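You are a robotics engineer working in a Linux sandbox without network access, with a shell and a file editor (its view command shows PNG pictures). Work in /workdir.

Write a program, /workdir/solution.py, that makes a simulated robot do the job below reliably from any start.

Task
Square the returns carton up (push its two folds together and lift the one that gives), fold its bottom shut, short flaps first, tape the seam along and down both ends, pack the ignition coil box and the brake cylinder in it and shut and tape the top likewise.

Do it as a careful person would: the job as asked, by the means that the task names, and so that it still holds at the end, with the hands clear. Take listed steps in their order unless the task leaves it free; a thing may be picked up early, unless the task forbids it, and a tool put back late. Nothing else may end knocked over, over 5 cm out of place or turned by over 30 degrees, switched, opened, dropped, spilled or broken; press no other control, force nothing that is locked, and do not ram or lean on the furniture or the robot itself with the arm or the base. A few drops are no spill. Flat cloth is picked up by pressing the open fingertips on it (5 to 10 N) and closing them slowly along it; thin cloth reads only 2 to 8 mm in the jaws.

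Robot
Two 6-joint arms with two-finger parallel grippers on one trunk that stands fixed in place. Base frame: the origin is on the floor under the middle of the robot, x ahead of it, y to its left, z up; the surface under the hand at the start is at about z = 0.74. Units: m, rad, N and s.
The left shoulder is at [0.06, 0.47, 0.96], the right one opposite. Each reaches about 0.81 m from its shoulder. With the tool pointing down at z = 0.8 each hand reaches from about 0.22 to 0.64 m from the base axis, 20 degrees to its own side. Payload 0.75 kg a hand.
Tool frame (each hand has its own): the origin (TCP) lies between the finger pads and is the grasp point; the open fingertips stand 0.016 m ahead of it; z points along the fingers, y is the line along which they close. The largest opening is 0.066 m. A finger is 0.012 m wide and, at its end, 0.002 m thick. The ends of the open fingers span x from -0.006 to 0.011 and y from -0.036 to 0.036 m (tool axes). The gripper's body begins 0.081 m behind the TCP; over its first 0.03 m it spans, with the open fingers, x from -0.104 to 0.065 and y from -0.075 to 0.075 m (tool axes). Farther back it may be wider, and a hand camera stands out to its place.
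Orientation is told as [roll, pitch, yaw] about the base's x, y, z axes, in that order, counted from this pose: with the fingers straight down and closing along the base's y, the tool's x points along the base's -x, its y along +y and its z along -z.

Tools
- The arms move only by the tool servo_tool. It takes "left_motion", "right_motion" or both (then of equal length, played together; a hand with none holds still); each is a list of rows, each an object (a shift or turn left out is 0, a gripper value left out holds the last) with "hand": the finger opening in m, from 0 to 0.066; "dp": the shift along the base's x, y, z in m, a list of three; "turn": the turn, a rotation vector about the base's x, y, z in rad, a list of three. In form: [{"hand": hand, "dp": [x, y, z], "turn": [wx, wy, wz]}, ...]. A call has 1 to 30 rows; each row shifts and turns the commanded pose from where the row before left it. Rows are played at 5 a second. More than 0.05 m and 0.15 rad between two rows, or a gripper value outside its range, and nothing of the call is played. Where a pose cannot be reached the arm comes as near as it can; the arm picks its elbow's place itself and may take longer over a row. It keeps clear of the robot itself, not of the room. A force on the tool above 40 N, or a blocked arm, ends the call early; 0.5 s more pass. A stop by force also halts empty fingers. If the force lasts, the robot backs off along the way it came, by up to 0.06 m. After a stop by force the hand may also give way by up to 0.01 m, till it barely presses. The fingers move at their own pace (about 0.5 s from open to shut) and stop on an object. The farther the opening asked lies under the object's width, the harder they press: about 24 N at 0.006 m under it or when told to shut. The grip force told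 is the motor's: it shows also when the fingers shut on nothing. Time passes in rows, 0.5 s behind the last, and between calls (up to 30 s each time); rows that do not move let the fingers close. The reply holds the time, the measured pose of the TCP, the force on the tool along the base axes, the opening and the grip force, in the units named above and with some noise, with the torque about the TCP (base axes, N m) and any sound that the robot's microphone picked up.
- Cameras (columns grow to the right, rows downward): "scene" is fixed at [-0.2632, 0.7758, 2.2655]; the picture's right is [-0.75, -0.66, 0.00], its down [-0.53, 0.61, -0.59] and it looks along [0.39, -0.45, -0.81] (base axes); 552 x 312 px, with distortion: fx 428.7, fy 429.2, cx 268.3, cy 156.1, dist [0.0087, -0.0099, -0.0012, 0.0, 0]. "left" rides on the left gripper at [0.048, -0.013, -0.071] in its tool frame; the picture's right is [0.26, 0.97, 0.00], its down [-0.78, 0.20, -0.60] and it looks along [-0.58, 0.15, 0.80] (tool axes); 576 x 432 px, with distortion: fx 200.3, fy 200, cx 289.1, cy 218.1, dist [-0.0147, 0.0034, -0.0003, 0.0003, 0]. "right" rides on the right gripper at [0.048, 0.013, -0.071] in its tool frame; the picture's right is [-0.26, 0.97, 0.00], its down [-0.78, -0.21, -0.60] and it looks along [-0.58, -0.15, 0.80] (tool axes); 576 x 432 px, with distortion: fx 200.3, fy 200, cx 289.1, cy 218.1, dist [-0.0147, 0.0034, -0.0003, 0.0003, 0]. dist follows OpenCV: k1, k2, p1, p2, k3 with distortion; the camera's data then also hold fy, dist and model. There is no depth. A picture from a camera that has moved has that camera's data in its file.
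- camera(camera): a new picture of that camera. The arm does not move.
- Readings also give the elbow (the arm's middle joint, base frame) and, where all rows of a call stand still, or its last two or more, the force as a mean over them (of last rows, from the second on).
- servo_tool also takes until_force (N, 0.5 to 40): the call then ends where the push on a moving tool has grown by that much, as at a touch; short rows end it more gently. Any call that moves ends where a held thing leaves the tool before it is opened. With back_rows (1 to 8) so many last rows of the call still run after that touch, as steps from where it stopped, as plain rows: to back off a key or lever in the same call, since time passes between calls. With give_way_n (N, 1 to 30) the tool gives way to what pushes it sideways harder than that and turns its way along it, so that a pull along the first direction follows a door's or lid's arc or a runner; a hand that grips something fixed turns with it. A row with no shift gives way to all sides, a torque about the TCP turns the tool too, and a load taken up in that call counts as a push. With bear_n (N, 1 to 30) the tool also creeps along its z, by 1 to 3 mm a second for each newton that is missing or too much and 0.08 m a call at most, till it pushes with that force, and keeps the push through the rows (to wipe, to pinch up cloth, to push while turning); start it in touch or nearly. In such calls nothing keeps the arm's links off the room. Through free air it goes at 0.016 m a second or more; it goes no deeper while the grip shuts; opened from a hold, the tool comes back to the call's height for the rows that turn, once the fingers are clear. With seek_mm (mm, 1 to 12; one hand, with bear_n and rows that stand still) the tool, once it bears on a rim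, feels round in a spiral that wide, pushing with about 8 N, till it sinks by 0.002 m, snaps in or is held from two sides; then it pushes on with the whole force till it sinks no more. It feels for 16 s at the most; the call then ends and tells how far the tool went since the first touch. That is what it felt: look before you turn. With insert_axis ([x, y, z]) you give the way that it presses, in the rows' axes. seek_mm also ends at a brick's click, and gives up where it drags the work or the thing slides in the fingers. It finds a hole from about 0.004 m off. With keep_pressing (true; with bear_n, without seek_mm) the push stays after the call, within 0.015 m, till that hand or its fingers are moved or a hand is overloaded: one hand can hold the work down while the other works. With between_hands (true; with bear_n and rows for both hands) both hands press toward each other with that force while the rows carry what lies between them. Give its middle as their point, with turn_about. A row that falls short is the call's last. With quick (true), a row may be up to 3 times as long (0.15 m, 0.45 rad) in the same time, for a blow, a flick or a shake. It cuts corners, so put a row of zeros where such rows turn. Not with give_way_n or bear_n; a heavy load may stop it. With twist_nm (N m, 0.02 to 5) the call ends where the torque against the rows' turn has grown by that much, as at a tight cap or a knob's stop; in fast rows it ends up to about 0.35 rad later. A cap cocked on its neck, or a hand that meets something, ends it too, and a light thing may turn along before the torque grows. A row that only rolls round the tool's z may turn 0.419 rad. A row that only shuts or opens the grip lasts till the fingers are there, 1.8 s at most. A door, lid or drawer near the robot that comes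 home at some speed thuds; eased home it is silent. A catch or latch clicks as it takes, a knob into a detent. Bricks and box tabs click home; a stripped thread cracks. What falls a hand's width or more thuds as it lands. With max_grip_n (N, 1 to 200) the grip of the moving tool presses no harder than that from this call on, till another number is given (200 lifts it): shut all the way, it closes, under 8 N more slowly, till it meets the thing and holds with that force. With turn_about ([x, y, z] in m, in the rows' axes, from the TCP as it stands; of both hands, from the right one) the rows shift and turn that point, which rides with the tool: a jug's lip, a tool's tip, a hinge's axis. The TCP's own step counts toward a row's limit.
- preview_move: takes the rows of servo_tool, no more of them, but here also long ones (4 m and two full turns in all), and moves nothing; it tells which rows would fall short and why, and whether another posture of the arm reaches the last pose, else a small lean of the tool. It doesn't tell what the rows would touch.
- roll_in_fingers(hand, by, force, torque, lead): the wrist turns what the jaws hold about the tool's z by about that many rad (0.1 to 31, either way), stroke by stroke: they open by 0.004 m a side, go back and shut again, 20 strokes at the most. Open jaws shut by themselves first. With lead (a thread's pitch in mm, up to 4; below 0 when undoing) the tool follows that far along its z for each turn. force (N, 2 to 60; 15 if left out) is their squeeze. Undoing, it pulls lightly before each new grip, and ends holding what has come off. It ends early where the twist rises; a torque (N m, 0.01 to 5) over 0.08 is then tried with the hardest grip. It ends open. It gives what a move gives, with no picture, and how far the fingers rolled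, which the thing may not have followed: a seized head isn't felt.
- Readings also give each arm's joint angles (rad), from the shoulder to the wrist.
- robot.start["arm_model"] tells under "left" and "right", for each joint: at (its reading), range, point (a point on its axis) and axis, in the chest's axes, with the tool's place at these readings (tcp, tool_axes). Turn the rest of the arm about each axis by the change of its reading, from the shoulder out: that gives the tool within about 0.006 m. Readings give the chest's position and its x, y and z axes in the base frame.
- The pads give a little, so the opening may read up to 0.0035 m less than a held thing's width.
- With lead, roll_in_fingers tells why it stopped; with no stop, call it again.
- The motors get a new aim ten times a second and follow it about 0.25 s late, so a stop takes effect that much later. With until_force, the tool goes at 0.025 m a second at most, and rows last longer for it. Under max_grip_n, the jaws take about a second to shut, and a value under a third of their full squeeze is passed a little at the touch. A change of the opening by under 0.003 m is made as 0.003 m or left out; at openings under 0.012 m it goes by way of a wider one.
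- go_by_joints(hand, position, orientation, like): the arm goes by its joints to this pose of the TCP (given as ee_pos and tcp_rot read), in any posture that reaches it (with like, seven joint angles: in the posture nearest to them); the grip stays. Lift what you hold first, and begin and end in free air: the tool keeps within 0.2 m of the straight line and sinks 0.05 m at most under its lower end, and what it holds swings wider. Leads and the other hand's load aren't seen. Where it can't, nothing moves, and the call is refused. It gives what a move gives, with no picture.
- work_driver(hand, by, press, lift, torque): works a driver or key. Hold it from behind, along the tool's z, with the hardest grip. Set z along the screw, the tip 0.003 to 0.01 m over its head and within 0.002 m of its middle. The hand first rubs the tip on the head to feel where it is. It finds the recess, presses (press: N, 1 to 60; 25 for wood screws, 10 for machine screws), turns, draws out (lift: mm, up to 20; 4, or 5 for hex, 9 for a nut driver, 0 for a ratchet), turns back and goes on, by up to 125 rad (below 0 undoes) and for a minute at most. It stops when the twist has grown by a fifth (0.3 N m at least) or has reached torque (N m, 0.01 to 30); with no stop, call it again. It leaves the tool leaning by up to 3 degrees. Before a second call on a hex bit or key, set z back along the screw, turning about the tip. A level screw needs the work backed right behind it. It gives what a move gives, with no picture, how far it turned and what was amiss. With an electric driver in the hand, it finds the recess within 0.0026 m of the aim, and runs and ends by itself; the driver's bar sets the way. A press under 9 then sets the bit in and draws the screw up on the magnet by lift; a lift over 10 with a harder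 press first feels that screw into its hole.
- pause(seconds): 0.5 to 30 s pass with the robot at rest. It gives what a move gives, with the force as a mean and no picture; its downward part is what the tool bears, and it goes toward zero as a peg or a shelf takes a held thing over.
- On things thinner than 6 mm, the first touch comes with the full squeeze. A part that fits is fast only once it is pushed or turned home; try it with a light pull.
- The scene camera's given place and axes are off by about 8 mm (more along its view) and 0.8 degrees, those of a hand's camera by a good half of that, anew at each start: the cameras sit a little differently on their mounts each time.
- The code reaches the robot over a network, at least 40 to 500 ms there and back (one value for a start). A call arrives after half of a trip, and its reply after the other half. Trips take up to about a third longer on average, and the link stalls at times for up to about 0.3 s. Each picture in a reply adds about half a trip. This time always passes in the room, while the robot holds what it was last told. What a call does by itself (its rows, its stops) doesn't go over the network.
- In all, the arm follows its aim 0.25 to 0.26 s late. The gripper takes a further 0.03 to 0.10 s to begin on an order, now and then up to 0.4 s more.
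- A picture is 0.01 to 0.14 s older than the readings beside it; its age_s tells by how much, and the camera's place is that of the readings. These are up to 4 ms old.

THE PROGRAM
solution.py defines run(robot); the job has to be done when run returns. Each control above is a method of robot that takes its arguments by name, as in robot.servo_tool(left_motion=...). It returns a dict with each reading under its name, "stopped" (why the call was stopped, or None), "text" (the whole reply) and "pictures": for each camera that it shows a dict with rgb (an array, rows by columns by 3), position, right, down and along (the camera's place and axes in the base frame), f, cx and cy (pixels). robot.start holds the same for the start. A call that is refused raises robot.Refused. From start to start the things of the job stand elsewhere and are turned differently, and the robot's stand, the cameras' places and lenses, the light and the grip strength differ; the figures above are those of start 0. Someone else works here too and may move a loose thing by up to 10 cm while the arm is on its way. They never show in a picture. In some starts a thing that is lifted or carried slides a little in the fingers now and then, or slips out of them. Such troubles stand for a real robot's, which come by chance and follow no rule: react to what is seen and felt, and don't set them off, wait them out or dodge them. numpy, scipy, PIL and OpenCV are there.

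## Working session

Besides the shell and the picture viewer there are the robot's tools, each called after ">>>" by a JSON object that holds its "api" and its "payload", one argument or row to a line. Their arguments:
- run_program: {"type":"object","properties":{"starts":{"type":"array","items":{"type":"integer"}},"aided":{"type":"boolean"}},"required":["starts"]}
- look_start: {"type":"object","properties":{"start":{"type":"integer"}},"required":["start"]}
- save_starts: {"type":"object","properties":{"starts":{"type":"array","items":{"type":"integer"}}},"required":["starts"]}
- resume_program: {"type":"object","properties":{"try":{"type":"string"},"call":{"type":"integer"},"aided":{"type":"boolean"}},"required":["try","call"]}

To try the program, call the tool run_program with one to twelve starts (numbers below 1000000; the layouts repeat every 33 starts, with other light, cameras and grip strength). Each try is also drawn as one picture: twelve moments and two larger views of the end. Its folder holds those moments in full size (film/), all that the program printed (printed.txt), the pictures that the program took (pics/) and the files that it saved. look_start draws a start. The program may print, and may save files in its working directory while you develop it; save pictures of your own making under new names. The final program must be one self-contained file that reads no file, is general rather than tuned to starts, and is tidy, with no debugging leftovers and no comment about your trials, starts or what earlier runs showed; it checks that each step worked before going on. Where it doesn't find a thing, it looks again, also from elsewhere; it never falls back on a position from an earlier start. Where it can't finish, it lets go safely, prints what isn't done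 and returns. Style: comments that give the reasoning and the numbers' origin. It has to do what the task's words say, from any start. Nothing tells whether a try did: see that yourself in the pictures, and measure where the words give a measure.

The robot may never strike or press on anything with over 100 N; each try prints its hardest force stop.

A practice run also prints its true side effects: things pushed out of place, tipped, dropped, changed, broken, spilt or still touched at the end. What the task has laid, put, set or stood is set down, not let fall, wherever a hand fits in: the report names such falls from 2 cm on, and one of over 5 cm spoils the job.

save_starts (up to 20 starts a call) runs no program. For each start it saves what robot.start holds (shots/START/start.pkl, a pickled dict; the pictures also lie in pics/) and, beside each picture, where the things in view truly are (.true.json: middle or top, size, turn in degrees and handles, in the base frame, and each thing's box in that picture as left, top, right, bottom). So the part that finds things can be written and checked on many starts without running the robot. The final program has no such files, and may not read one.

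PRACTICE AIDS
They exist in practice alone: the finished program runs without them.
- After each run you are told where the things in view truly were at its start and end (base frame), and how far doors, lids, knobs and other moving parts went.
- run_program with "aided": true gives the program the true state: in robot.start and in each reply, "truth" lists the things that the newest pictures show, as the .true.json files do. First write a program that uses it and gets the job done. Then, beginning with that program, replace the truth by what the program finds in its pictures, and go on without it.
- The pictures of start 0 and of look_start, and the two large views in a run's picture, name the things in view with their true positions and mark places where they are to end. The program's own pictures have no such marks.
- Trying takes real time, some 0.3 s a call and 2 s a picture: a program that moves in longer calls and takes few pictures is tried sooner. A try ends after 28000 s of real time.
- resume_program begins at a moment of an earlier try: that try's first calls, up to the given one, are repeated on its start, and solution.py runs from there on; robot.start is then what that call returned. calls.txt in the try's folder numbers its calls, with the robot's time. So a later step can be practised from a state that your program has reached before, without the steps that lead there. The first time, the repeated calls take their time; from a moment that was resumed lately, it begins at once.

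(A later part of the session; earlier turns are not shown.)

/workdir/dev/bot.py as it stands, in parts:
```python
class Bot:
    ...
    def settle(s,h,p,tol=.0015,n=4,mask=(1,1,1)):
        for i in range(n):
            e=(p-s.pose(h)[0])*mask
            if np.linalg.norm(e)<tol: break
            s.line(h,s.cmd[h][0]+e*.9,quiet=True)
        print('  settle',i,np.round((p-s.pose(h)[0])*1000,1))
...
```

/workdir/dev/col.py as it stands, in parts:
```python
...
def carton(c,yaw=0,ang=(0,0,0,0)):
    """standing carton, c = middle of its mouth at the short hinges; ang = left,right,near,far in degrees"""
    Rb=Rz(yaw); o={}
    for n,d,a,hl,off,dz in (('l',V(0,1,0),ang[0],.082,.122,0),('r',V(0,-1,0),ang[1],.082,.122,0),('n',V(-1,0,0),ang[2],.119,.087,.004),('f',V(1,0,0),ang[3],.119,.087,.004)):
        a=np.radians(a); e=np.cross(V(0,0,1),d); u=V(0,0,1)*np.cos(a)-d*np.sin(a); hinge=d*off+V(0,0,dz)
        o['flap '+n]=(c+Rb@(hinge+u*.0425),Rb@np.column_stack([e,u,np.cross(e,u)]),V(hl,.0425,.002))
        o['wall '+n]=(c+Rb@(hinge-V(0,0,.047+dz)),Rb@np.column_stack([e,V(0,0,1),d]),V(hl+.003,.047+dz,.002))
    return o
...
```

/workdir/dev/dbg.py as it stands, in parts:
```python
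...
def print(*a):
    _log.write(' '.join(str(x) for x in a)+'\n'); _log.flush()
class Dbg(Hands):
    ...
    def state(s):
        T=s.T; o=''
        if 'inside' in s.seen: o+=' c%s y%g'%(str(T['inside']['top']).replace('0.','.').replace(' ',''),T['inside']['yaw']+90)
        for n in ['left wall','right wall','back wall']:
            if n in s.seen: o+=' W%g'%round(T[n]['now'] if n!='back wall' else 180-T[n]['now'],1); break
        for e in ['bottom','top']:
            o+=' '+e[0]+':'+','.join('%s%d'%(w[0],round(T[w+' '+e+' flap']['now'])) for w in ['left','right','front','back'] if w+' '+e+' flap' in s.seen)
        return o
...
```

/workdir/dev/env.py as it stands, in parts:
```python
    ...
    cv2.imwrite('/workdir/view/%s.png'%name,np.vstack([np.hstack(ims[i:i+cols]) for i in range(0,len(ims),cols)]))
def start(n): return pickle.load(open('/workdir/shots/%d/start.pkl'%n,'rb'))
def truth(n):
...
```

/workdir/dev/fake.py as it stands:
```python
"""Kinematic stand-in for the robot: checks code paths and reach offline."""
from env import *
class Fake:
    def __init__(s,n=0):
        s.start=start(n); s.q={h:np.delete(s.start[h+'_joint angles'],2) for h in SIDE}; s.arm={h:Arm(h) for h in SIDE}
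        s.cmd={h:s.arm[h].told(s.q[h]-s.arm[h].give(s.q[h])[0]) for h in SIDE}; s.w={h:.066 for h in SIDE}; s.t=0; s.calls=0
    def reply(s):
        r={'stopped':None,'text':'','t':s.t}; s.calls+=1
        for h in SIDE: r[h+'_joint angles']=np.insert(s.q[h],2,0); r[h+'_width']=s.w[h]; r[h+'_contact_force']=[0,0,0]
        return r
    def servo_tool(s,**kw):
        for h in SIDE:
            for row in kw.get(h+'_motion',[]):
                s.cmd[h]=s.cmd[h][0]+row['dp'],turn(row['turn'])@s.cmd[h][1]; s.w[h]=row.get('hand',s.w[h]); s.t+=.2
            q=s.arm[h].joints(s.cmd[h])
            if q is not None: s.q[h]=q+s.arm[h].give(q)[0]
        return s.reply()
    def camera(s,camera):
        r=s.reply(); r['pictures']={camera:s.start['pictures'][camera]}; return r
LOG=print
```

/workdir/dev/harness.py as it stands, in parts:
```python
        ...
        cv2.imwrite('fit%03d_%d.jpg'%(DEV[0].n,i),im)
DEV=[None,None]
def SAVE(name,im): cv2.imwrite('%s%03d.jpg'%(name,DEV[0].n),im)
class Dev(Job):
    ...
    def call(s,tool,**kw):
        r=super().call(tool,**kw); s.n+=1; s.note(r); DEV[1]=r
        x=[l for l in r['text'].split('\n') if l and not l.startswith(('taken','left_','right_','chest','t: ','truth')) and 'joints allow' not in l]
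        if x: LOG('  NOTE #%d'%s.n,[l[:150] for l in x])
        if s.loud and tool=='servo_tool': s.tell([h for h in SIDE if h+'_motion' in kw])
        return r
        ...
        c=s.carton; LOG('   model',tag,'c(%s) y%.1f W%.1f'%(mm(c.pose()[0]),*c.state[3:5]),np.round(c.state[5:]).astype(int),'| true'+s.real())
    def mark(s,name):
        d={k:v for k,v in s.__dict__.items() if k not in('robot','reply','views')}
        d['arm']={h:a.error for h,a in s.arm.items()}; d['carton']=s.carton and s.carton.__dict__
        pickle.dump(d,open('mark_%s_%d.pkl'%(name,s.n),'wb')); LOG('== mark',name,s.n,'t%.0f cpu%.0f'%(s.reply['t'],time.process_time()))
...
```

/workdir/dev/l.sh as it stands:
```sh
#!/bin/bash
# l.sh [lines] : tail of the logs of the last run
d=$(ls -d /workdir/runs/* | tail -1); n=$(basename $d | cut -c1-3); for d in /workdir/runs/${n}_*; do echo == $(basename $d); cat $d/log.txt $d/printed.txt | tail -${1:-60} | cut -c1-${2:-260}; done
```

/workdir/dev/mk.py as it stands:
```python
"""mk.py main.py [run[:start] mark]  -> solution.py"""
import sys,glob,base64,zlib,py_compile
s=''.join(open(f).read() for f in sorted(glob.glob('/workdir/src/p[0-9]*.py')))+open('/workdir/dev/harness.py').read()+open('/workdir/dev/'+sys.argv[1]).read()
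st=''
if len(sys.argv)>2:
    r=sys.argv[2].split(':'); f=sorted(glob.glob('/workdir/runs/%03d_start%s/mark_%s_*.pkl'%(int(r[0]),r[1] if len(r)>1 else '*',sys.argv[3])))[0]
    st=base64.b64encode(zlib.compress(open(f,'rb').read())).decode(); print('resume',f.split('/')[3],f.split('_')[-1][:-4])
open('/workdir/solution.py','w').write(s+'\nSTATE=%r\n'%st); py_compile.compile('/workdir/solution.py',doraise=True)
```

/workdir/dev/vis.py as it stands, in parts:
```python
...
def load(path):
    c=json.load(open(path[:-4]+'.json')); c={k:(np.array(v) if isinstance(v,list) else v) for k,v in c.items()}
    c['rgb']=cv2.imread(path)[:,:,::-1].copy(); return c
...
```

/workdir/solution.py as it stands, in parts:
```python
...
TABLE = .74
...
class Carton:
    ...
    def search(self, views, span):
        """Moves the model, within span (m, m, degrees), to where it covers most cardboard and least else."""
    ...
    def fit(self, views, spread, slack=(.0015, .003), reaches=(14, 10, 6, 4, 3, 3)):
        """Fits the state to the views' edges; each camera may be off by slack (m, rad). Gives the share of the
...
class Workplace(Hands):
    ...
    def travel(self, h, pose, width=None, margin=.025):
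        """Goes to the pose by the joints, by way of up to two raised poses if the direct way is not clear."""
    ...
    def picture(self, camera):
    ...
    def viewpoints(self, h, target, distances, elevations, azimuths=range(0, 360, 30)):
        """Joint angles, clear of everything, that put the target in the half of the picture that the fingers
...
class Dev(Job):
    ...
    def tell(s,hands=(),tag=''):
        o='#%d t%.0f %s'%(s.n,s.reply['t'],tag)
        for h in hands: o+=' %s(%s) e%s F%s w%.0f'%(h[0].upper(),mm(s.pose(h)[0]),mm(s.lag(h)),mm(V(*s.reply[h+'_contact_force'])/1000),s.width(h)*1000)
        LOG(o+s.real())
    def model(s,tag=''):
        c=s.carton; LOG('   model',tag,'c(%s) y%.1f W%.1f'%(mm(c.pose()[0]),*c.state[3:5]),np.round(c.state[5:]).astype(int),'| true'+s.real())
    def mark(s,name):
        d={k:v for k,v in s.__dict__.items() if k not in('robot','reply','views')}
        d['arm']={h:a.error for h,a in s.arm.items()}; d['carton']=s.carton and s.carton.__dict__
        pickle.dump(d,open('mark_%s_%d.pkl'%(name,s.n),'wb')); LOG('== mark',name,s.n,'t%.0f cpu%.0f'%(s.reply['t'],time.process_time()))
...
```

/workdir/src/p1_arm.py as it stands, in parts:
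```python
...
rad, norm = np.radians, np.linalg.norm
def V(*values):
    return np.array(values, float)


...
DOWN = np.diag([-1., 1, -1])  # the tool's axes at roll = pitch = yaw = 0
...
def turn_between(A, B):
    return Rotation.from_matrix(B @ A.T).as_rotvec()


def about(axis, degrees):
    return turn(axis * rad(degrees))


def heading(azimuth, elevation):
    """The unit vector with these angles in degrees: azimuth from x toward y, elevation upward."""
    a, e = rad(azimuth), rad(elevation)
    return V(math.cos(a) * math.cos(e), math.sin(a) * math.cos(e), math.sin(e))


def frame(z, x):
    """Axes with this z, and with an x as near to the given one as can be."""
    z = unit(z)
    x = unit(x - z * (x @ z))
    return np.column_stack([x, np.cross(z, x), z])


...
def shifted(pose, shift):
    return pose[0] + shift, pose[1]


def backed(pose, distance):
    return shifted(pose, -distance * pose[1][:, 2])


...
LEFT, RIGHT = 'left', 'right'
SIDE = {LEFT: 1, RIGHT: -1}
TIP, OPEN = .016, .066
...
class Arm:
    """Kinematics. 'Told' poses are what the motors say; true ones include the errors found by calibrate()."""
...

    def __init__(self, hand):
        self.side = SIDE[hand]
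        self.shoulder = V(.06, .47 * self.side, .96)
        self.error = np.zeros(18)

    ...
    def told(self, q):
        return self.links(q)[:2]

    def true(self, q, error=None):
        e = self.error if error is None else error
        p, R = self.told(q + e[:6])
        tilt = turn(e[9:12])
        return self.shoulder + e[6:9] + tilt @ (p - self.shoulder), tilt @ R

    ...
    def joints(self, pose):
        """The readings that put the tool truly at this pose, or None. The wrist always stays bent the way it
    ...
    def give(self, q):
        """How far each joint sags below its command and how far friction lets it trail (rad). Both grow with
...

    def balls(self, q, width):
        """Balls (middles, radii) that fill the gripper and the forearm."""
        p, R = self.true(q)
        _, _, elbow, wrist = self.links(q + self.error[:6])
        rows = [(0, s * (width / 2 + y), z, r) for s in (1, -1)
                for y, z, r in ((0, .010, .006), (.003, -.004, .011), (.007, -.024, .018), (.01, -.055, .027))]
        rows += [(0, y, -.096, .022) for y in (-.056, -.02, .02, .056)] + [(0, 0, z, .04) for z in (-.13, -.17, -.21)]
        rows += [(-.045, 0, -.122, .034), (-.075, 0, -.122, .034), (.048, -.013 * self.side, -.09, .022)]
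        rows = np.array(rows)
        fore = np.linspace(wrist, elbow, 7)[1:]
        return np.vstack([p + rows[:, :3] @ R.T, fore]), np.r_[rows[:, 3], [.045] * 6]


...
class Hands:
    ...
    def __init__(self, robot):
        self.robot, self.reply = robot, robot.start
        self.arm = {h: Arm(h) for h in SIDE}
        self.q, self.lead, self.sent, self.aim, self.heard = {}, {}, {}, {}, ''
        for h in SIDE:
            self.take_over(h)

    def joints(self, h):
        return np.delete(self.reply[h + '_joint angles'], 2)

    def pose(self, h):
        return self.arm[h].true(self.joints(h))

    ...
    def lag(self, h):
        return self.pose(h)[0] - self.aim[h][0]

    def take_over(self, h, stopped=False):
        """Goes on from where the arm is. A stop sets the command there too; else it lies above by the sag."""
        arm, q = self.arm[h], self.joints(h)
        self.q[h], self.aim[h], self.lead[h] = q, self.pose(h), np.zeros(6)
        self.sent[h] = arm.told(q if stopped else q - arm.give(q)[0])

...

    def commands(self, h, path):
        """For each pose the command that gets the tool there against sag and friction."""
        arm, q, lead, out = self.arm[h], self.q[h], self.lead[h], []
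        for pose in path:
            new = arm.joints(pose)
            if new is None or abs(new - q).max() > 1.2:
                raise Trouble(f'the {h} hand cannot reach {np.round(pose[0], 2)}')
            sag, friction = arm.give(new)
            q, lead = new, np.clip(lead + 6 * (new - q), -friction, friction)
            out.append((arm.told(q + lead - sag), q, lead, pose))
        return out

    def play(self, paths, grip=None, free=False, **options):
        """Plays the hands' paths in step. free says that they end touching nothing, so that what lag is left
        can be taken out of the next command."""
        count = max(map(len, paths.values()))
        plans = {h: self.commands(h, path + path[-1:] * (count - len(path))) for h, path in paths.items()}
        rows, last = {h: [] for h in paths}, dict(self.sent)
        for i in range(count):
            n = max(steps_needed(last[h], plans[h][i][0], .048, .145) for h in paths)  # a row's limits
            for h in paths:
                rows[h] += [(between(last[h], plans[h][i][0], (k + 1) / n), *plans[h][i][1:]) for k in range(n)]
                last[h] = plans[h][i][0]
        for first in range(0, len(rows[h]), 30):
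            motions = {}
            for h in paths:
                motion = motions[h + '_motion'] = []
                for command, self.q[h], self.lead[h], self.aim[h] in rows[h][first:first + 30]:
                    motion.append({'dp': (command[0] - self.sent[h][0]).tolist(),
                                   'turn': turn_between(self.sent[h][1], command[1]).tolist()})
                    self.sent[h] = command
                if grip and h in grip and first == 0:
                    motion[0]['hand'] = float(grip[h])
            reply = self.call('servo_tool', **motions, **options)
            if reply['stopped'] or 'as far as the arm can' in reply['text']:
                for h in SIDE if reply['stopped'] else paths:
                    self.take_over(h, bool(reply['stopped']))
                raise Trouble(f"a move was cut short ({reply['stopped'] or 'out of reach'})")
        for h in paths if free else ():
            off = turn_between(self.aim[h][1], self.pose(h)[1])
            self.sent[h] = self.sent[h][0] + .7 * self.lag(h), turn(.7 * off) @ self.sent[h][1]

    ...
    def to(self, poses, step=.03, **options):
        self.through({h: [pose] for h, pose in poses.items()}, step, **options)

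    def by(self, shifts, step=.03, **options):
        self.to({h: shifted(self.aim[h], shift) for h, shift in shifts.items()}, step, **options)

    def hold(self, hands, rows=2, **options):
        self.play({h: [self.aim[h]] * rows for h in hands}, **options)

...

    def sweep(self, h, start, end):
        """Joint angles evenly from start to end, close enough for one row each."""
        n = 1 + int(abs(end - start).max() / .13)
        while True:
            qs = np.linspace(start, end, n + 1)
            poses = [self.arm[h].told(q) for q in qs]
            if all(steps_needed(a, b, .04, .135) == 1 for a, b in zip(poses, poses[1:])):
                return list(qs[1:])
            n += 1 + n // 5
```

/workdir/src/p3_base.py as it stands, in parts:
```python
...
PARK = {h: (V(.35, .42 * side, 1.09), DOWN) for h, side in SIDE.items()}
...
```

```bash
cd /workdir/src; python3 - <<'EOF'
s=open('p1_arm.py').read()
s=s.replace("""    def sweep(self, h, start, end):""","""    def settle(self, hands, within=.001):
        \"\"\"Takes out what lag friction has left in free air.\"\"\"
        for _ in range(4):
            if max(norm(self.lag(h)) for h in hands) > within:
                self.hold(hands, 1, free=True)

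    def sweep(self, h, start, end):""")
open('p1_arm.py','w').write(s)
EOF
cat > p4_job.py <<'EOF'


# ---------------------------------------------------------------------------------------------- the job

def tip_at(frame_pose, point, R):
    """The tool's pose with the end of its fingers at this point and these axes, both told in a thing's frame."""
    p, F = frame_pose
    return backed((p + F @ point, F @ R), TIP)


class Job(Workplace):

    def look(self, h, target, azimuth, elevation, distance=.33):
        """A picture from about this direction."""
        choice = self.viewpoints(h, target, (distance, distance + .08), (elevation - 10, elevation, elevation + 12),
                                 range(azimuth - 50, azimuth + 51, 25))
        wish = target + distance * heading(azimuth, elevation)

        def cost(q):
            p, R = self.arm[h].true(q)
            return 10 * norm(p + R @ V(.048, 0, -.071) - wish) + .3 * norm(q - self.q[h]) + abs(R[2, 1])
        self.travel(h, self.arm[h].true(min(choice, key=cost)), 0)
        return self.picture(h)

    def see_lying(self):
        c = self.carton
        views = [self.look(h, c.pose()[0], 180 - 40 * SIDE[h], 60) for h in (RIGHT, LEFT)]
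        c.search(views, (.1, .1, 0))
        return c.fit(views, V(.01, .01, 0, 3, 0, *[0] * 8))

    def drag_flat(self, goal):
        p, R = self.carton.pose()
        down = about(Y, -15) @ DOWN
        start, end = (tip_at((V(*f[0][:2], TABLE), f[1]), V(0, 0, .003), down) for f in ((p, R), goal))
        self.travel(RIGHT, shifted(start, Z * .05), OPEN)
        self.to({RIGHT: start}, .006)
        self.to({RIGHT: end}, .01)
        self.by({RIGHT: Z * .06}, .015, free=True)
        self.carton.state[[0, 1, 3]] = *goal[0][:2], np.degrees(turn_between(np.eye(3), goal[1])[2])
EOF
cat > ../dev/m2.py <<'EOF'
def main(s):
    s.loud=True
    s.drag_flat((V(.35,-.11,0),about(Z,-5))); s.loud=False
    LOG(s.see_lying()); s.model(); s.mark('dragged')
    c=s.carton; p,R=c.pose(); F=V(*p[:2],TABLE),R; el=50
    T={h:frame(heading(-90*SIDE[h],-el),-X) for h in SIDE}
    def at(h,out,z): return tip_at(F,V(0,SIDE[h]*(.205+out),z),T[h])
    for h in SIDE: s.travel(h,at(h,.012,.04),0)
    s.loud=True
    s.to({h:at(h,.008,-.003) for h in SIDE},.005); z0={h:s.lag(h)[2]-.003 for h in SIDE}; LOG(z0)
    s.to({LEFT:at(LEFT,.005,z0[LEFT]+.001),RIGHT:at(RIGHT,.005,z0[RIGHT]+.0074)},.003,free=True); s.settle(SIDE)
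    s.picture(LEFT); s.picture(RIGHT)
    for d,up in [(.003,0),(.008,.001),(.013,.004),(.018,.008),(.023,.012),(.028,.016)]:
        s.to({LEFT:at(LEFT,-d,z0[LEFT]+.001),RIGHT:at(RIGHT,-d,z0[RIGHT]+.0074+up)},.003); s.picture('scene'); s.tell()
EOF
cd ../dev; python3 mk.py m2.py 62 cal; cat > dry.py <<'EOF'
"""dry.py: runs solution.py against the kinematic stand-in"""
import os,sys,tempfile,pickle,numpy as np
os.chdir(tempfile.mkdtemp()); G={}; exec(compile(open('/workdir/solution.py').read(),'solution.py','exec'),G)
src=open('/workdir/dev/fake.py').read().replace('from env import *','').replace('LOG=print','')
G['start']=lambda n: pickle.load(open('/workdir/shots/%d/start.pkl'%n,'rb')); exec(src,G)
f=G['Fake'](0)
if G['STATE']:
    import zlib,base64; d=pickle.loads(zlib.decompress(base64.b64decode(G['STATE']))); f.q=dict(d['q']); f.cmd=dict(d['sent']); f.start=f.reply()
G['Carton'].search=lambda *a,**k:None; G['Carton'].fit=lambda *a,**k:(1,200)
G['run'](f); L=open('log.txt').read().split('\n'); print('\n'.join(L[-int(sys.argv[1]) if len(sys.argv)>1 else -8:]),f.calls,'calls')
EOF
python3 dry.py
```

```text
resume 062_start0 52
    r=super().call(tool,**kw); s.n+=1; s.note(r); DEV[1]=r
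  File "solution.py", line 202, in call
    reply = getattr(self.robot, tool)(**arguments)
  File "<string>", line 19, in camera
KeyError: 'pictures'

#57 t8  L(347,423,1091) e-3,2,-1 F0,0,0 w66 R(269,-173,977) e-3,-4,-3 F0,0,0 w0 b: t:
 7 calls
```

```bash
cd /workdir/dev; sed -i "s/f.start=f.reply()/f.start=dict(f.reply(),pictures=f.start['pictures'])/" dry.py; sed -i "s/    def mark(s,name):/    def mark(s,name):\n        if 't' not in DEV[1]: s.call('pause',seconds=.5)/" harness.py; python3 mk.py m2.py 62 cal; python3 dry.py 3
```

```text
resume 062_start0 52
#82 t38  L(362,80,739) e-5,3,-13 F0,0,0 w0 R(340,-296,774) e6,0,1 F0,0,0 w0 b: t:
#83 t38  b: t:
 32 calls
```

>>> {"api": "resume_program", "payload": {
  "try": "062_start0",
  "call": 52,
  "aided": true
}}

```text
start 0: the program ran to its end; ended at 148 s after 33 calls; force stops 0; side effects: returns is still touched; returns right is still touched; returns back is still touched; returns left is still touched; picture: runs/063_start0/film.png
truly, at the start (base frame, m): returns carton middle [0.352, -0.065, 0.742], turned -90.0 degrees; ignition coil box middle [0.461, 0.373, 0.767], turned -166.0 degrees; returns carton inside top [0.307, -0.065, 0.828], turned -90.0 degrees; brake cylinder middle [0.409, 0.245, 0.763], turned 80.0 degrees; returns carton left wall middle [0.352, -0.03, 0.749], turned to 2.0 degrees (shut 90.0, open 0.0); returns carton left bottom flap middle [0.262, -0.03, 0.749], turned to 0.0 degrees (shut 90.0, open 0.0); returns carton front bottom flap middle [0.258, -0.065, 0.742], turned to 0.0 degrees (shut 90.0, open 0.0); returns carton left top flap middle [0.442, -0.03, 0.749], turned to 0.0 degrees (shut 90.0, open 0.0); returns carton front top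 flap middle [0.446, -0.065, 0.742], turned to 0.0 degrees (shut 90.0, open 0.0); returns carton back wall middle [0.352, -0.235, 0.752], turned to 178.0 degrees (shut 90.0, open 0.0); returns carton back bottom flap middle [0.258, -0.235, 0.752], turned to 0.0 degrees (shut 90.0, open 0.0); returns carton back top flap middle [0.446, -0.235, 0.752], turned to 0.0 degrees (shut 90.0, open 0.0); carton leaflet middle [0.682, -0.15, 0.873], turned -90.0 degrees
truly, at the end (base frame, m): returns carton middle [0.387, -0.037, 0.742], turned -95.0 degrees; ignition coil box middle [0.461, 0.373, 0.767], turned -166.0 degrees; returns carton inside top [0.342, -0.033, 0.828], turned -95.0 degrees; brake cylinder middle [0.409, 0.247, 0.763], turned 81.0 degrees; returns carton left wall middle [0.39, -0.001, 0.754], turned to 5.9 degrees (shut 90.0, open 0.0); returns carton right wall middle [0.37, -0.241, 0.75], turned to 5.9 degrees (shut 90.0, open 0.0); returns carton left bottom flap middle [0.3, 0.006, 0.754], turned to 0.0 degrees (shut 90.0, open 0.0); returns carton back wall middle [0.373, -0.205, 0.763], turned to 174.1 degrees (shut 90.0, open 0.0); returns carton left top flap middle [0.479, -0.008, 0.754], turned to 0.0 degrees (shut 90.0, open 0.0); returns carton right bottom flap middle [0.28, -0.233, 0.75], turned to -0.0 degrees (shut 90.0, open 0.0); returns carton back top flap middle [0.466, -0.213, 0.763], turned to 0.0 degrees (shut 90.0, open 0.0); returns carton front bottom flap middle [0.293, -0.029, 0.742], turned to 0.0 degrees (shut 90.0, open 0.0); returns carton front top flap middle [0.48, -0.044, 0.742], turned to 0.0 degrees (shut 90.0, open 0.0); returns carton back bottom flap middle [0.279, -0.197, 0.763], turned to 0.0 degrees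 (shut 90.0, open 0.0); carton leaflet middle [0.682, -0.15, 0.873], turned -90.0 degrees; red tape gun middle [0.565, -0.625, 0.769], turned 0.0 degrees
truly, parts that move: returns carton left wall turns from 90 (shut) to 0 (open) degrees: 2 at the start, 2 to 5.9 on the way, 5.9 at the end; returns carton left bottom flap turns from 90 (shut) to 0 (open) degrees: 0 at the start, 0 to 0 on the way, 0 at the end; returns carton front bottom flap turns from 90 (shut) to 0 (open) degrees: 0 at the start, 0 to 0 on the way, 0 at the end; returns carton left top flap turns from 90 (shut) to 0 (open) degrees: 0 at the start, 0 to 0 on the way, 0 at the end; returns carton front top flap turns from 90 (shut) to 0 (open) degrees: 0 at the start, 0 to 0 on the way, 0 at the end; returns carton back wall turns from 90 (shut) to 0 (open) degrees: 178 at the start, 174.1 to 178 on the way, 174.1 at the end; returns carton back bottom flap turns from 90 (shut) to 0 (open) degrees: 0 at the start, 0 to 0 on the way, 0 at the end; returns carton back top flap turns from 90 (shut) to 0 (open) degrees: 0 at the start, 0 to 0 on the way, 0 at the end
```

```bash
cd /workdir/dev; ./l.sh 40 150
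```

```text
== 063_start0
#53 t104  R(349,-147,809) e-1,3,1 F1,1,3 w66 c(352,-150,828) y0 W2 b:l0,f0,b0 t:l0,f0,b0
#54 t106  R(351,-149,772) e1,1,13 F-8,-6,29 w66 c(354,-149,828) y0 W2 b:l0,f0,b0 t:l0,f0,b0
#55 t108  R(362,-118,771) e16,-9,12 F-4,-14,22 w66 c(366,-120,828) y-4 W2 b:l0,f0,b0 t:l0,f0,b0
#56 t109  R(345,-110,818) e-1,0,0 F-1,0,-5 w66 c(363,-119,828) y-5 W2 b:l0,f0,b0 t:l0,f0,b0
(np.float64(0.8962962962962963), np.int64(121))
   model  c(365,-118,747) y-4.5 W2.0 [0 0 0 0 0 0 0 0] | true c(363,-119,828) y-5 W2 b:l0,f0,b0 t:l0,f0,b0
== mark dragged 62 t122 cpu1
#66 t135  L(384,98,760) e2,-7,11 F-9,8,19 w0 R(346,-342,753) e-2,-1,4 F-12,-10,29 w0 c(363,-120,828) y-5 W2 b:l0,f0,b0 t:l0,f0,b0
{'left': np.float64(0.008168461523904828), 'right': np.float64(0.0010205094726412093)}
#67 t137  L(384,100,762) e2,-2,1 F4,-3,-6 w0 R(345,-337,759) e-2,0,-2 F5,0,-6 w0 c(363,-120,828) y-5 W2 b:l0,f0,b0 t:l0,f0,b0
#68 t138  L(384,99,763) e2,-2,2 F6,-4,-6 w0 R(345,-337,760) e-2,0,-1 F3,0,-6 w0 c(363,-120,828) y-5 W2 b:l0,f0,b0 t:l0,f0,b0
#69 t139  L(382,100,762) e0,-1,1 F7,-4,-6 w0 R(344,-337,760) e-4,0,-1 F-1,0,-6 w0 c(363,-120,828) y-5 W2 b:l0,f0,b0 t:l0,f0,b0
#70 t140  L(381,102,762) e-1,1,0 F4,-3,-7 w0 R(346,-338,760) e-2,0,0 F0,1,-6 w0 c(363,-120,828) y-5 W2 b:l0,f0,b0 t:l0,f0,b0
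#71 t140  L(381,102,761) e-1,1,0 F2,-2,-5 w0 R(348,-338,762) e0,0,1 F0,0,-4 w0 c(363,-120,828) y-5 W2 b:l0,f0,b0 t:l0,f0,b0
#74 t142  L(382,100,757) e1,6,-4 F-6,7,4 w0 R(355,-333,762) e6,-4,1 F-3,-4,1 w0 c(366,-117,828) y-4 W2 b:l0,r0,f0,b0 t:l0,f0,b0
#75 t142  c(366,-117,828) y-4 W2 b:l0,r0,f0,b0 t:l0,f0,b0
#76 t143  L(386,100,757) e5,11,-4 F-6,11,8 w0 R(358,-334,762) e9,-9,0 F-1,-8,-2 w0 c(367,-119,828) y-5 W2 b:l0,r0,f0,b0 t:l0,f0,b0
#77 t143  c(367,-119,828) y-5 W2 b:l0,r0,f0,b0 t:l0,f0,b0
#78 t144  L(389,98,758) e8,14,-3 F-7,14,9 w0 R(360,-335,763) e11,-15,-2 F-2,-11,-1 w0 c(370,-120,828) y-5 W2.3 b:l0,r0,f0,b0 t:l0,f0,b0
#79 t144  c(370,-120,828) y-5 W2.3 b:l0,r0,f0,b0 t:l0,b0
#80 t145  L(392,97,757) e11,19,-4 F-9,19,12 w0 R(364,-336,767) e14,-21,-2 F-1,-14,-6 w0 c(373,-120,828) y-5 W3.6 b:l0,r0,f0,b0 t:l0,b0
#81 t145  c(374,-120,828) y-5 W3.6 b:l0,r0,f0,b0 t:l0,f0,b0
#82 t146  L(396,96,758) e16,23,-4 F-9,22,15 w0 R(366,-336,770) e16,-26,-3 F-2,-18,-5 w0 c(377,-120,828) y-5 W4.6 b:l0,r0,f0,b0 t:l0,f0,b0
#83 t146  c(377,-120,828) y-5 W4.7 b:l0,r0,f0,b0 t:l0,b0
#84 t148  L(397,96,757) e18,27,-4 F-10,25,16 w0 R(369,-336,773) e18,-32,-3 F-3,-21,-6 w0 c(379,-121,828) y-5 W5.8 b:l0,r0,f0,b0 t:l0,b0
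#85 t148  c(379,-121,828) y-5 W5.8 b:l0,r0,f0,b0 t:l0,f0,b0
```

```bash
cd /workdir/dev; python3 - <<'EOF'
s=open('harness.py').read()
s=s.replace("        if s.loud and tool","        if 't' in r: RAW.append({h:(s.joints(h),Arm(h).joints(s.sent[h]),r[h+'_contact_force'],r[h+'_torque'],s.q[h],s.lead[h]) for h in SIDE}); pickle.dump(RAW,open('raw.pkl','wb'))\n        if s.loud and tool").replace("DEV=[None,None]","DEV=[None,None]; RAW=[]")
open('harness.py','w').write(s)
EOF
cat > m3.py <<'EOF'
def main(s):
    s.loud=True
    for h,x,y,az,el in [(RIGHT,.33,-.42,0,80),(RIGHT,.45,-.40,60,55),(LEFT,.3,.13,-30,75),(LEFT,.5,.12,-80,65)]:
        R=frame(heading(az,-el),-heading(az,0)); at=lambda d: tip_at((V(x,y,TABLE),np.eye(3)),V(*d),R)
        s.travel(h,at((0,0,.04)),0)
        for d in [(0,0,-.006),(0,0,-.014),(.012,0,-.014),(-.012,0,-.014),(0,.016,-.014),(0,-.016,-.014),(0,0,-.006),(0,0,.05)]:
            s.to({h:at(d)},.005)
        s.travel(h,PARK[h])
EOF
python3 mk.py m3.py 62 cal; python3 dry.py 3
```

```text
resume 062_start0 52

#53 t2  L(347,423,1091) e-3,2,-1 F0,0,0 w66 R(323,-420,792) e-4,0,-4 F0,0,0 w0 b: t:
 2 calls
```

>>> {"api": "resume_program", "payload": {
  "try": "062_start0",
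  "call": 52,
  "aided": true
}}

```text
start 0: the program ran to its end; ended at 106 s after 2 calls; force stops 1, the hardest at 50 N; side effects: none; picture: runs/064_start0/film.png
truly, at the start (base frame, m): returns carton middle [0.352, -0.065, 0.742], turned -90.0 degrees; ignition coil box middle [0.461, 0.373, 0.767], turned -166.0 degrees; returns carton inside top [0.307, -0.065, 0.828], turned -90.0 degrees; brake cylinder middle [0.409, 0.245, 0.763], turned 80.0 degrees; returns carton left wall middle [0.352, -0.03, 0.749], turned to 2.0 degrees (shut 90.0, open 0.0); returns carton left bottom flap middle [0.262, -0.03, 0.749], turned to 0.0 degrees (shut 90.0, open 0.0); returns carton front bottom flap middle [0.258, -0.065, 0.742], turned to 0.0 degrees (shut 90.0, open 0.0); returns carton left top flap middle [0.442, -0.03, 0.749], turned to 0.0 degrees (shut 90.0, open 0.0); returns carton front top flap middle [0.446, -0.065, 0.742], turned to 0.0 degrees (shut 90.0, open 0.0); returns carton back wall middle [0.352, -0.235, 0.752], turned to 178.0 degrees (shut 90.0, open 0.0); returns carton back bottom flap middle [0.258, -0.235, 0.752], turned to 0.0 degrees (shut 90.0, open 0.0); returns carton back top flap middle [0.446, -0.235, 0.752], turned to 0.0 degrees (shut 90.0, open 0.0); carton leaflet middle [0.682, -0.15, 0.873], turned -90.0 degrees
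truly, at the end (base frame, m): returns carton middle [0.352, -0.065, 0.742], turned -90.0 degrees; ignition coil box middle [0.461, 0.373, 0.767], turned -166.0 degrees; returns carton inside top [0.307, -0.065, 0.828], turned -90.0 degrees; brake cylinder middle [0.409, 0.245, 0.763], turned 80.0 degrees; returns carton right wall middle [0.352, -0.27, 0.745], turned to 2.0 degrees (shut 90.0, open 0.0); returns carton right bottom flap middle [0.262, -0.27, 0.745], turned to -0.0 degrees (shut 90.0, open 0.0); returns carton back wall middle [0.352, -0.235, 0.752], turned to 178.0 degrees (shut 90.0, open 0.0); returns carton back bottom flap middle [0.258, -0.235, 0.752], turned to 0.0 degrees (shut 90.0, open 0.0); returns carton back top flap middle [0.446, -0.235, 0.752], turned to 0.0 degrees (shut 90.0, open 0.0); red tape gun middle [0.565, -0.625, 0.769], turned 0.0 degrees; returns carton front bottom flap middle [0.258, -0.065, 0.742], turned to 0.0 degrees (shut 90.0, open 0.0); returns carton front top flap middle [0.446, -0.065, 0.742], turned to 0.0 degrees (shut 90.0, open 0.0); returns carton left wall middle [0.352, -0.03, 0.749], turned to 2.0 degrees (shut 90.0, open 0.0); returns carton left bottom flap middle [0.262, -0.03, 0.749], turned to 0.0 degrees (shut 90.0, open 0.0); returns carton left top flap middle [0.442, -0.03, 0.749], turned to 0.0 degrees (shut 90.0, open 0.0); carton leaflet middle [0.682, -0.15, 0.873], turned -90.0 degrees
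truly, parts that move: returns carton left wall turns from 90 (shut) to 0 (open) degrees: 2 at the start, 2 to 2 on the way, 2 at the end; returns carton left bottom flap turns from 90 (shut) to 0 (open) degrees: 0 at the start, 0 to 0 on the way, 0 at the end; returns carton front bottom flap turns from 90 (shut) to 0 (open) degrees: 0 at the start, 0 to 0 on the way, 0 at the end; returns carton left top flap turns from 90 (shut) to 0 (open) degrees: 0 at the start, 0 to 0 on the way, 0 at the end; returns carton front top flap turns from 90 (shut) to 0 (open) degrees: 0 at the start, 0 to 0 on the way, 0 at the end; returns carton back wall turns from 90 (shut) to 0 (open) degrees: 178 at the start, 178 to 178 on the way, 178 at the end; returns carton back bottom flap turns from 90 (shut) to 0 (open) degrees: 0 at the start, 0 to 0 on the way, 0 at the end; returns carton back top flap turns from 90 (shut) to 0 (open) degrees: 0 at the start, 0 to 0 on the way, 0 at the end
```

```bash
cd /workdir/dev; cat > c.py <<'EOF'
from env import *
D=pickle.load(open('../runs/064_start0/raw.pkl','rb'))
def jac(A,q):
    p,R=A.told(q); return np.array([np.r_[a-p,turn_between(R,B)]/1e-5 for a,B in (A.told(q+d) for d in np.eye(6)*1e-5)]).T
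Xs,Ys=[],[]
for e in D:
    for h in SIDE:
        q,qc,F,T,_,_=e[h]; A=Arm(h)
        if A.told(q)[0][2]>.77: continue
        J=jac(A,q); tau=J.T@np.r_[F,T]; dq=q-qc-A.give(q)[0]; Xs.append(tau); Ys.append(dq)
        if len(Xs)%2: print(h[0],np.round(F),np.round(T,1),np.round(tau,1),np.round(dq*1000))
Xs,Ys=np.array(Xs),np.array(Ys)
for j in range(6): k=Xs[:,j]@Ys[:,j]/(Xs[:,j]@Xs[:,j]); print(j,'K %.0f'%(1/k),'res %.1f of %.1f'%(1000*np.std(Ys[:,j]-k*Xs[:,j]),1000*np.sqrt(np.mean(Ys[:,j]**2))))
EOF
python3 c.py; ./l.sh 40 75 | head -20
```

```text
r [1. 0. 1.] [-0.1  0.1 -0.1] [-0.1 -0.4 -0.5  0.1 -0.1  0.1] [  5. -49.   7.  -3.  34.  19.]
0 K -11 res 0.0 of 5.0
1 K 8 res 0.0 of 48.7
2 K -70 res 0.0 of 6.9
3 K -18 res 0.0 of 3.1
4 K -2 res 0.0 of 34.1
5 K 4 res 0.0 of 18.9
== 064_start0
#53 t103  R(328,-421,796) e1,-1,0 F1,0,4 w0 c(352,-150,828) y0 W2 b:l0,r0,f
  NOTE #54 ['stops so far: 1, the hardest at 50 N', 'stopped in row 10 (rig
#54 t106  R(326,-420,759) e-1,0,9 F1,0,1 w0 c(352,-150,828) y0 W2 b:l0,r0,f
h({h: [pose] for h, pose in poses.items()}, step, **options)
  File "solution.py", line 257, in through
    self.play({h: path[1:] for h, path in paths.items()}, **options)
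  File "solution.py", line 244, in play
    raise Trouble(f"a move was cut short ({reply['stopped'] or 'out of reac
<run_path>.Trouble: a move was cut short (stopped in row 10 (right hand): t

#54 t106  L(349,423,1089) e0,0,0 F-1,0,-1 w0 R(326,-420,759) e0,0,0 F1,0,1 
```

```bash
cd /workdir/src; python3 - <<'EOF'
s=open('p1_arm.py').read()
s=s.replace('''    def balls(self, q, width):''','''    def yielding(self, q, force, point):
        """How far the joints' springs bend when the tool pushes with this force at this point of its own."""
        def place(q):
            p, R = self.told(q)
            return p + R @ point
        return (np.array([place(q + 1e-4 * d) for d in np.eye(6)]) - place(q)) @ force / 1e-4 / self.STIFFNESS

    def balls(self, q, width):''')
s=s.replace("    def __init__(self, hand):\n        self.side","    STIFFNESS = V(130, 130, 130, 25, 25, 25)  # N m a rad, from the forces read at known lags\n\n    def __init__(self, hand):\n        self.side")
s=s.replace("""        self.q, self.lead, self.sent, self.aim, self.heard = {}, {}, {}, {}, ''
""","""        self.q, self.lead, self.sent, self.aim, self.push, self.heard = {}, {}, {}, {}, {}, ''
        self.nose = {h: Z * TIP for h in SIDE}  # the point that pushes, in the tool's axes
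""")
s=s.replace("self.q[h], self.aim[h], self.lead[h] = q, self.pose(h), np.zeros(6)","self.q[h], self.aim[h], self.lead[h], self.push[h] = q, self.pose(h), np.zeros(6), np.zeros(3)")
s=s.replace('''    def commands(self, h, path):
        """For each pose the command that gets the tool there against sag and friction."""
        arm, q, lead, out = self.arm[h], self.q[h], self.lead[h], []
        for pose in path:''','''    def commands(self, h, path, push):
        """For each pose the command that gets the tool there against sag and friction, while its push goes
        evenly over into the given one."""
        arm, q, lead, out = self.arm[h], self.q[h], self.lead[h], []
        for pose, force in zip(path, np.linspace(self.push[h], push, len(path) + 1)[1:]):''')
s=s.replace("""            out.append((arm.told(q + lead - sag), q, lead, pose))
""","""            bend = arm.yielding(q, force, self.nose[h]) if force.any() else 0
            out.append((arm.told(q + lead - sag + bend), q, lead, pose, force))
""")
s=s.replace("def play(self, paths, grip=None, free=False, **options):","def play(self, paths, grip=None, push=None, free=False, **options):")
s=s.replace("""        plans = {h: self.commands(h, path + path[-1:] * (count - len(path))) for h, path in paths.items()}""","""        push = {h: np.zeros(3) if free else self.push[h] for h in paths} | (push or {})
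        plans = {h: self.commands(h, path + path[-1:] * (count - len(path)), push[h]) for h, path in paths.items()}""")
s=s.replace("for command, self.q[h], self.lead[h], self.aim[h] in rows","for command, self.q[h], self.lead[h], self.aim[h], self.push[h] in rows")
s=s.replace('''    def settle(self''','''    def press(self, push, rows=4):
        self.hold(push, rows, push=push)

    def settle(self''')
open('p1_arm.py','w').write(s)
EOF
cd ../dev; cat > m3.py <<'EOF'
def main(s):
    s.loud=True
    for h,x,y,az,el in [(RIGHT,.33,-.42,0,80),(RIGHT,.47,-.40,50,55),(LEFT,.3,.10,-30,80),(LEFT,.5,.08,-60,70)]:
        R=frame(heading(az,-el),-heading(az,0)); at=lambda d: tip_at((V(x,y,TABLE),np.eye(3)),V(*d),R)
        s.travel(h,at((0,0,.04)),0); s.to({h:at((0,0,.002))},.005)
        for F in [(0,0,-8),(0,0,-20),(9,0,-20),(-9,0,-20),(0,9,-20),(0,-9,-20),(0,0,0)]:
            s.press({h:V(*F)})
        s.to({h:at((0,0,.05))},free=True); s.travel(h,PARK[h])
EOF
python3 mk.py m3.py 62 cal; python3 dry.py 9 | cut -c1-200
```

```text
resume 062_start0 52
                     grip=None if width is None else {h: width}, free=True)
  File "solution.py", line 253, in play
    reply = self.call('servo_tool', **motions, **options)
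  File "solution.py", line 763, in call
    if 't' in r: RAW.append({h:(s.joints(h),Arm(h).joints(s.sent[h]),r[h+'_contact_force'],r[h+'_torque'],s.q[h],s.lead[h]) for h in SIDE}); pickle.dump(RAW,open('raw.pkl','wb'))
KeyError: 'left_torque'

#53 t2  L(347,423,1091) e-3,2,-1 F0,0,0 w66 R(323,-420,792) e-4,0,-4 F0,0,0 w0 b: t:
 2 calls
```

```bash
cd /workdir/dev; sed -i "s/r\[h+'_contact_force'\]=\[0,0,0\]/r[h+'_contact_force']=r[h+'_torque']=[0,0,0]/" fake.py; python3 dry.py 3 | cut -c1-200
```

```text
#95 t51  L(501,82,820) e3,-3,15 F0,0,0 w0 b: t:
#96 t54  L(346,425,1084) e-4,5,-6 F0,0,0 w0 b: t:
 45 calls
```

>>> {"api": "resume_program", "payload": {
  "try": "062_start0",
  "call": 52,
  "aided": true
}}

```text
start 0: the program ran to its end; ended at 109 s after 5 calls; force stops 1, the hardest at 46 N; side effects: none; picture: runs/065_start0/film.png
truly, at the start (base frame, m): returns carton middle [0.352, -0.065, 0.742], turned -90.0 degrees; ignition coil box middle [0.461, 0.373, 0.767], turned -166.0 degrees; returns carton inside top [0.307, -0.065, 0.828], turned -90.0 degrees; brake cylinder middle [0.409, 0.245, 0.763], turned 80.0 degrees; returns carton left wall middle [0.352, -0.03, 0.749], turned to 2.0 degrees (shut 90.0, open 0.0); returns carton left bottom flap middle [0.262, -0.03, 0.749], turned to 0.0 degrees (shut 90.0, open 0.0); returns carton front bottom flap middle [0.258, -0.065, 0.742], turned to 0.0 degrees (shut 90.0, open 0.0); returns carton left top flap middle [0.442, -0.03, 0.749], turned to 0.0 degrees (shut 90.0, open 0.0); returns carton front top flap middle [0.446, -0.065, 0.742], turned to 0.0 degrees (shut 90.0, open 0.0); returns carton back wall middle [0.352, -0.235, 0.752], turned to 178.0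 degrees (shut 90.0, open 0.0); returns carton back bottom flap middle [0.258, -0.235, 0.752], turned to 0.0 degrees (shut 90.0, open 0.0); returns carton back top flap middle [0.446, -0.235, 0.752], turned to 0.0 degrees (shut 90.0, open 0.0); carton leaflet middle [0.682, -0.15, 0.873], turned -90.0 degrees
truly, at the end (base frame, m): returns carton middle [0.352, -0.065, 0.742], turned -90.0 degrees; ignition coil box middle [0.461, 0.373, 0.767], turned -166.0 degrees; returns carton inside top [0.307, -0.065, 0.828], turned -90.0 degrees; brake cylinder middle [0.409, 0.245, 0.763], turned 80.0 degrees; returns carton right wall middle [0.352, -0.27, 0.745], turned to 2.0 degrees (shut 90.0, open 0.0); returns carton right bottom flap middle [0.262, -0.27, 0.745], turned to -0.0 degrees (shut 90.0, open 0.0); returns carton back wall middle [0.352, -0.235, 0.752], turned to 178.0 degrees (shut 90.0, open 0.0); returns carton back bottom flap middle [0.258, -0.235, 0.752], turned to 0.0 degrees (shut 90.0, open 0.0); returns carton back top flap middle [0.446, -0.235, 0.752], turned to 0.0 degrees (shut 90.0, open 0.0); red tape gun middle [0.565, -0.625, 0.769], turned 0.0 degrees; returns carton front bottom flap middle [0.258, -0.065, 0.742], turned to 0.0 degrees (shut 90.0, open 0.0); returns carton front top flap middle [0.446, -0.065, 0.742], turned to 0.0 degrees (shut 90.0, open 0.0); returns carton left wall middle [0.352, -0.03, 0.749], turned to 2.0 degrees (shut 90.0, open 0.0); returns carton left bottom flap middle [0.262, -0.03, 0.749], turned to 0.0 degrees (shut 90.0, open 0.0); returns carton left top flap middle [0.442, -0.03, 0.749], turned to 0.0 degrees (shut 90.0, open 0.0); carton leaflet middle [0.682, -0.15, 0.873], turned -90.0 degrees
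truly, parts that move: returns carton left wall turns from 90 (shut) to 0 (open) degrees: 2 at the start, 2 to 2 on the way, 2 at the end; returns carton left bottom flap turns from 90 (shut) to 0 (open) degrees: 0 at the start, 0 to 0 on the way, 0 at the end; returns carton front bottom flap turns from 90 (shut) to 0 (open) degrees: 0 at the start, 0 to 0 on the way, 0 at the end; returns carton left top flap turns from 90 (shut) to 0 (open) degrees: 0 at the start, 0 to 0 on the way, 0 at the end; returns carton front top flap turns from 90 (shut) to 0 (open) degrees: 0 at the start, 0 to 0 on the way, 0 at the end; returns carton back wall turns from 90 (shut) to 0 (open) degrees: 178 at the start, 178 to 178 on the way, 178 at the end; returns carton back bottom flap turns from 90 (shut) to 0 (open) degrees: 0 at the start, 0 to 0 on the way, 0 at the end; returns carton back top flap turns from 90 (shut) to 0 (open) degrees: 0 at the start, 0 to 0 on the way, 0 at the end
```

```bash
cd /workdir/dev; sed -i 's/064_/065_/; s/if len(Xs)%2: print/if 0: print/' c.py; python3 c.py; ./l.sh 60 60 | cut -d' ' -f3-7 | paste - - 
```

```text
0 K -97 res 3.2 of 4.5
1 K 175 res 17.0 of 39.4
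2 K 298 res 5.5 of 13.4
3 K 33 res 13.5 of 18.1
4 K 55 res 16.6 of 26.7
5 K 7 res 11.1 of 26.0
	 R(328,-421,796) e1,-1,0 F1,0,4 w0
 R(326,-419,759) e-1,1,1 F2,0,3 w0	 R(326,-420,758) e-2,0,1 F1,1,17 w0
 R(326,-420,759) e-2,0,1 F3,-1,38 w0	NOTE #57 ['stops so far:
 R(325,-420,758) e-2,0,1 F0,-1,1 w0	285, in press
  self.hold(push, rows, push=push)	File "solution.py", line 279, in
  self.play({h: [self.aim[h]] *	File "solution.py", line 257, in
  raise Trouble(f"a move	move was cut short (stopped
	 L(349,423,1089) e0,0,0 F-1,0,0 w0
```

```bash
cd /workdir/dev; sed -i 's/for F in \[.*\]:/for F in [(0,0,-5),(0,0,-12),(6,0,-12),(-6,0,-12),(0,6,-12),(0,-6,-12),(0,0,0)]:/' m3.py; python3 mk.py m3.py 62 cal
```

```text
resume 062_start0 52
```

>>> {"api": "resume_program", "payload": {
  "try": "062_start0",
  "call": 52,
  "aided": true
}}

```text
start 0: the program ran to its end; ended at 110 s after 5 calls; force stops 1, the hardest at 49 N; side effects: none; picture: runs/066_start0/film.png
truly, at the start (base frame, m): returns carton middle [0.352, -0.065, 0.742], turned -90.0 degrees; ignition coil box middle [0.461, 0.373, 0.767], turned -166.0 degrees; returns carton inside top [0.307, -0.065, 0.828], turned -90.0 degrees; brake cylinder middle [0.409, 0.245, 0.763], turned 80.0 degrees; returns carton left wall middle [0.352, -0.03, 0.749], turned to 2.0 degrees (shut 90.0, open 0.0); returns carton left bottom flap middle [0.262, -0.03, 0.749], turned to 0.0 degrees (shut 90.0, open 0.0); returns carton front bottom flap middle [0.258, -0.065, 0.742], turned to 0.0 degrees (shut 90.0, open 0.0); returns carton left top flap middle [0.442, -0.03, 0.749], turned to 0.0 degrees (shut 90.0, open 0.0); returns carton front top flap middle [0.446, -0.065,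 0.742], turned to 0.0 degrees (shut 90.0, open 0.0); returns carton back wall middle [0.352, -0.235, 0.752], turned to 178.0 degrees (shut 90.0, open 0.0); returns carton back bottom flap middle [0.258, -0.235, 0.752], turned to 0.0 degrees (shut 90.0, open 0.0); returns carton back top flap middle [0.446, -0.235, 0.752], turned to 0.0 degrees (shut 90.0, open 0.0); carton leaflet middle [0.682, -0.15, 0.873], turned -90.0 degrees
truly, at the end (base frame, m): returns carton middle [0.352, -0.065, 0.742], turned -90.0 degrees; ignition coil box middle [0.461, 0.373, 0.767], turned -166.0 degrees; returns carton inside top [0.307, -0.065, 0.828], turned -90.0 degrees; brake cylinder middle [0.409, 0.245, 0.763], turned 80.0 degrees; returns carton right wall middle [0.352, -0.27, 0.745], turned to 2.0 degrees (shut 90.0, open 0.0); returns carton right bottom flap middle [0.262, -0.27, 0.745], turned to -0.0 degrees (shut 90.0, open 0.0); returns carton back wall middle [0.352, -0.235, 0.752], turned to 178.0 degrees (shut 90.0, open 0.0); returns carton back bottom flap middle [0.258, -0.235, 0.752], turned to 0.0 degrees (shut 90.0, open 0.0); returns carton back top flap middle [0.446, -0.235, 0.752], turned to 0.0 degrees (shut 90.0, open 0.0); red tape gun middle [0.565, -0.625, 0.769], turned 0.0 degrees; returns carton front bottom flap middle [0.258, -0.065, 0.742], turned to 0.0 degrees (shut 90.0, open 0.0); returns carton front top flap middle [0.446, -0.065, 0.742], turned to 0.0 degrees (shut 90.0, open 0.0); returns carton left wall middle [0.352, -0.03, 0.749], turned to 2.0 degrees (shut 90.0, open 0.0); returns carton left bottom flap middle [0.262, -0.03, 0.749], turned to 0.0 degrees (shut 90.0, open 0.0); returns carton left top flap middle [0.442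, -0.03, 0.749], turned to 0.0 degrees (shut 90.0, open 0.0); carton leaflet middle [0.682, -0.15, 0.873], turned -90.0 degrees
truly, parts that move: returns carton left wall turns from 90 (shut) to 0 (open) degrees: 2 at the start, 2 to 2 on the way, 2 at the end; returns carton left bottom flap turns from 90 (shut) to 0 (open) degrees: 0 at the start, 0 to 0 on the way, 0 at the end; returns carton front bottom flap turns from 90 (shut) to 0 (open) degrees: 0 at the start, 0 to 0 on the way, 0 at the end; returns carton left top flap turns from 90 (shut) to 0 (open) degrees: 0 at the start, 0 to 0 on the way, 0 at the end; returns carton front top flap turns from 90 (shut) to 0 (open) degrees: 0 at the start, 0 to 0 on the way, 0 at the end; returns carton back wall turns from 90 (shut) to 0 (open) degrees: 178 at the start, 178 to 178 on the way, 178 at the end; returns carton back bottom flap turns from 90 (shut) to 0 (open) degrees: 0 at the start, 0 to 0 on the way, 0 at the end; returns carton back top flap turns from 90 (shut) to 0 (open) degrees: 0 at the start, 0 to 0 on the way, 0 at the end
```

```bash
cd /workdir/dev; sed -i 's/065_/066_/; s/if 0: print/if len(Xs)<=8 or 16<len(Xs)<=24: print/' c.py; python3 c.py; ./l.sh 60 60 | cut -d' ' -f5-6 | paste - - - - - - 
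```

```text
r [ 2. -0.  3.] [-0.   0.2 -0. ] [-0.2 -1.1 -1.2 -0.  -0.3  0. ] [  3. -17.  -2. -12.   7.  20.]
r [-1. -1. 14.] [ 0.1 -0.2 -0. ] [-0.2 -3.7 -1.7 -0.  -0.4  0. ] [ -0. -25.  -5.  -1. -10.   6.]
r [ 1. -2. 29.] [-0.   0.1  0. ] [-0.5 -7.8 -4.3 -0.2 -0.8 -0. ] [  1. -40. -13. -23. -16.  29.]
r [-1. -1.  1.] [-0.1  0.1  0. ] [-0.1 -0.   0.4 -0.1  0.3 -0. ] [ -2. -32.  14. -17.  25.  22.]
0 K -361 res 1.6 of 1.8
1 K 179 res 13.2 of 29.8
2 K 327 res 5.2 of 9.7
3 K 8 res 5.7 of 15.6
4 K 43 res 7.7 of 16.1
5 K -7 res 5.0 of 21.2
	e1,-1,0 F1,0,4	e-1,1,1 F2,0,3	e-1,1,1 F-1,-1,14	e-1,0,1 F1,-2,29	['stops so
e-1,-1,1 F-1,-1,1	press	self.hold(push, rows,	line 279,	self.play({h: [self.aim[h]]	line 257,
raise Trouble(f"a	cut short		e0,0,0 F-1,0,-1		
```

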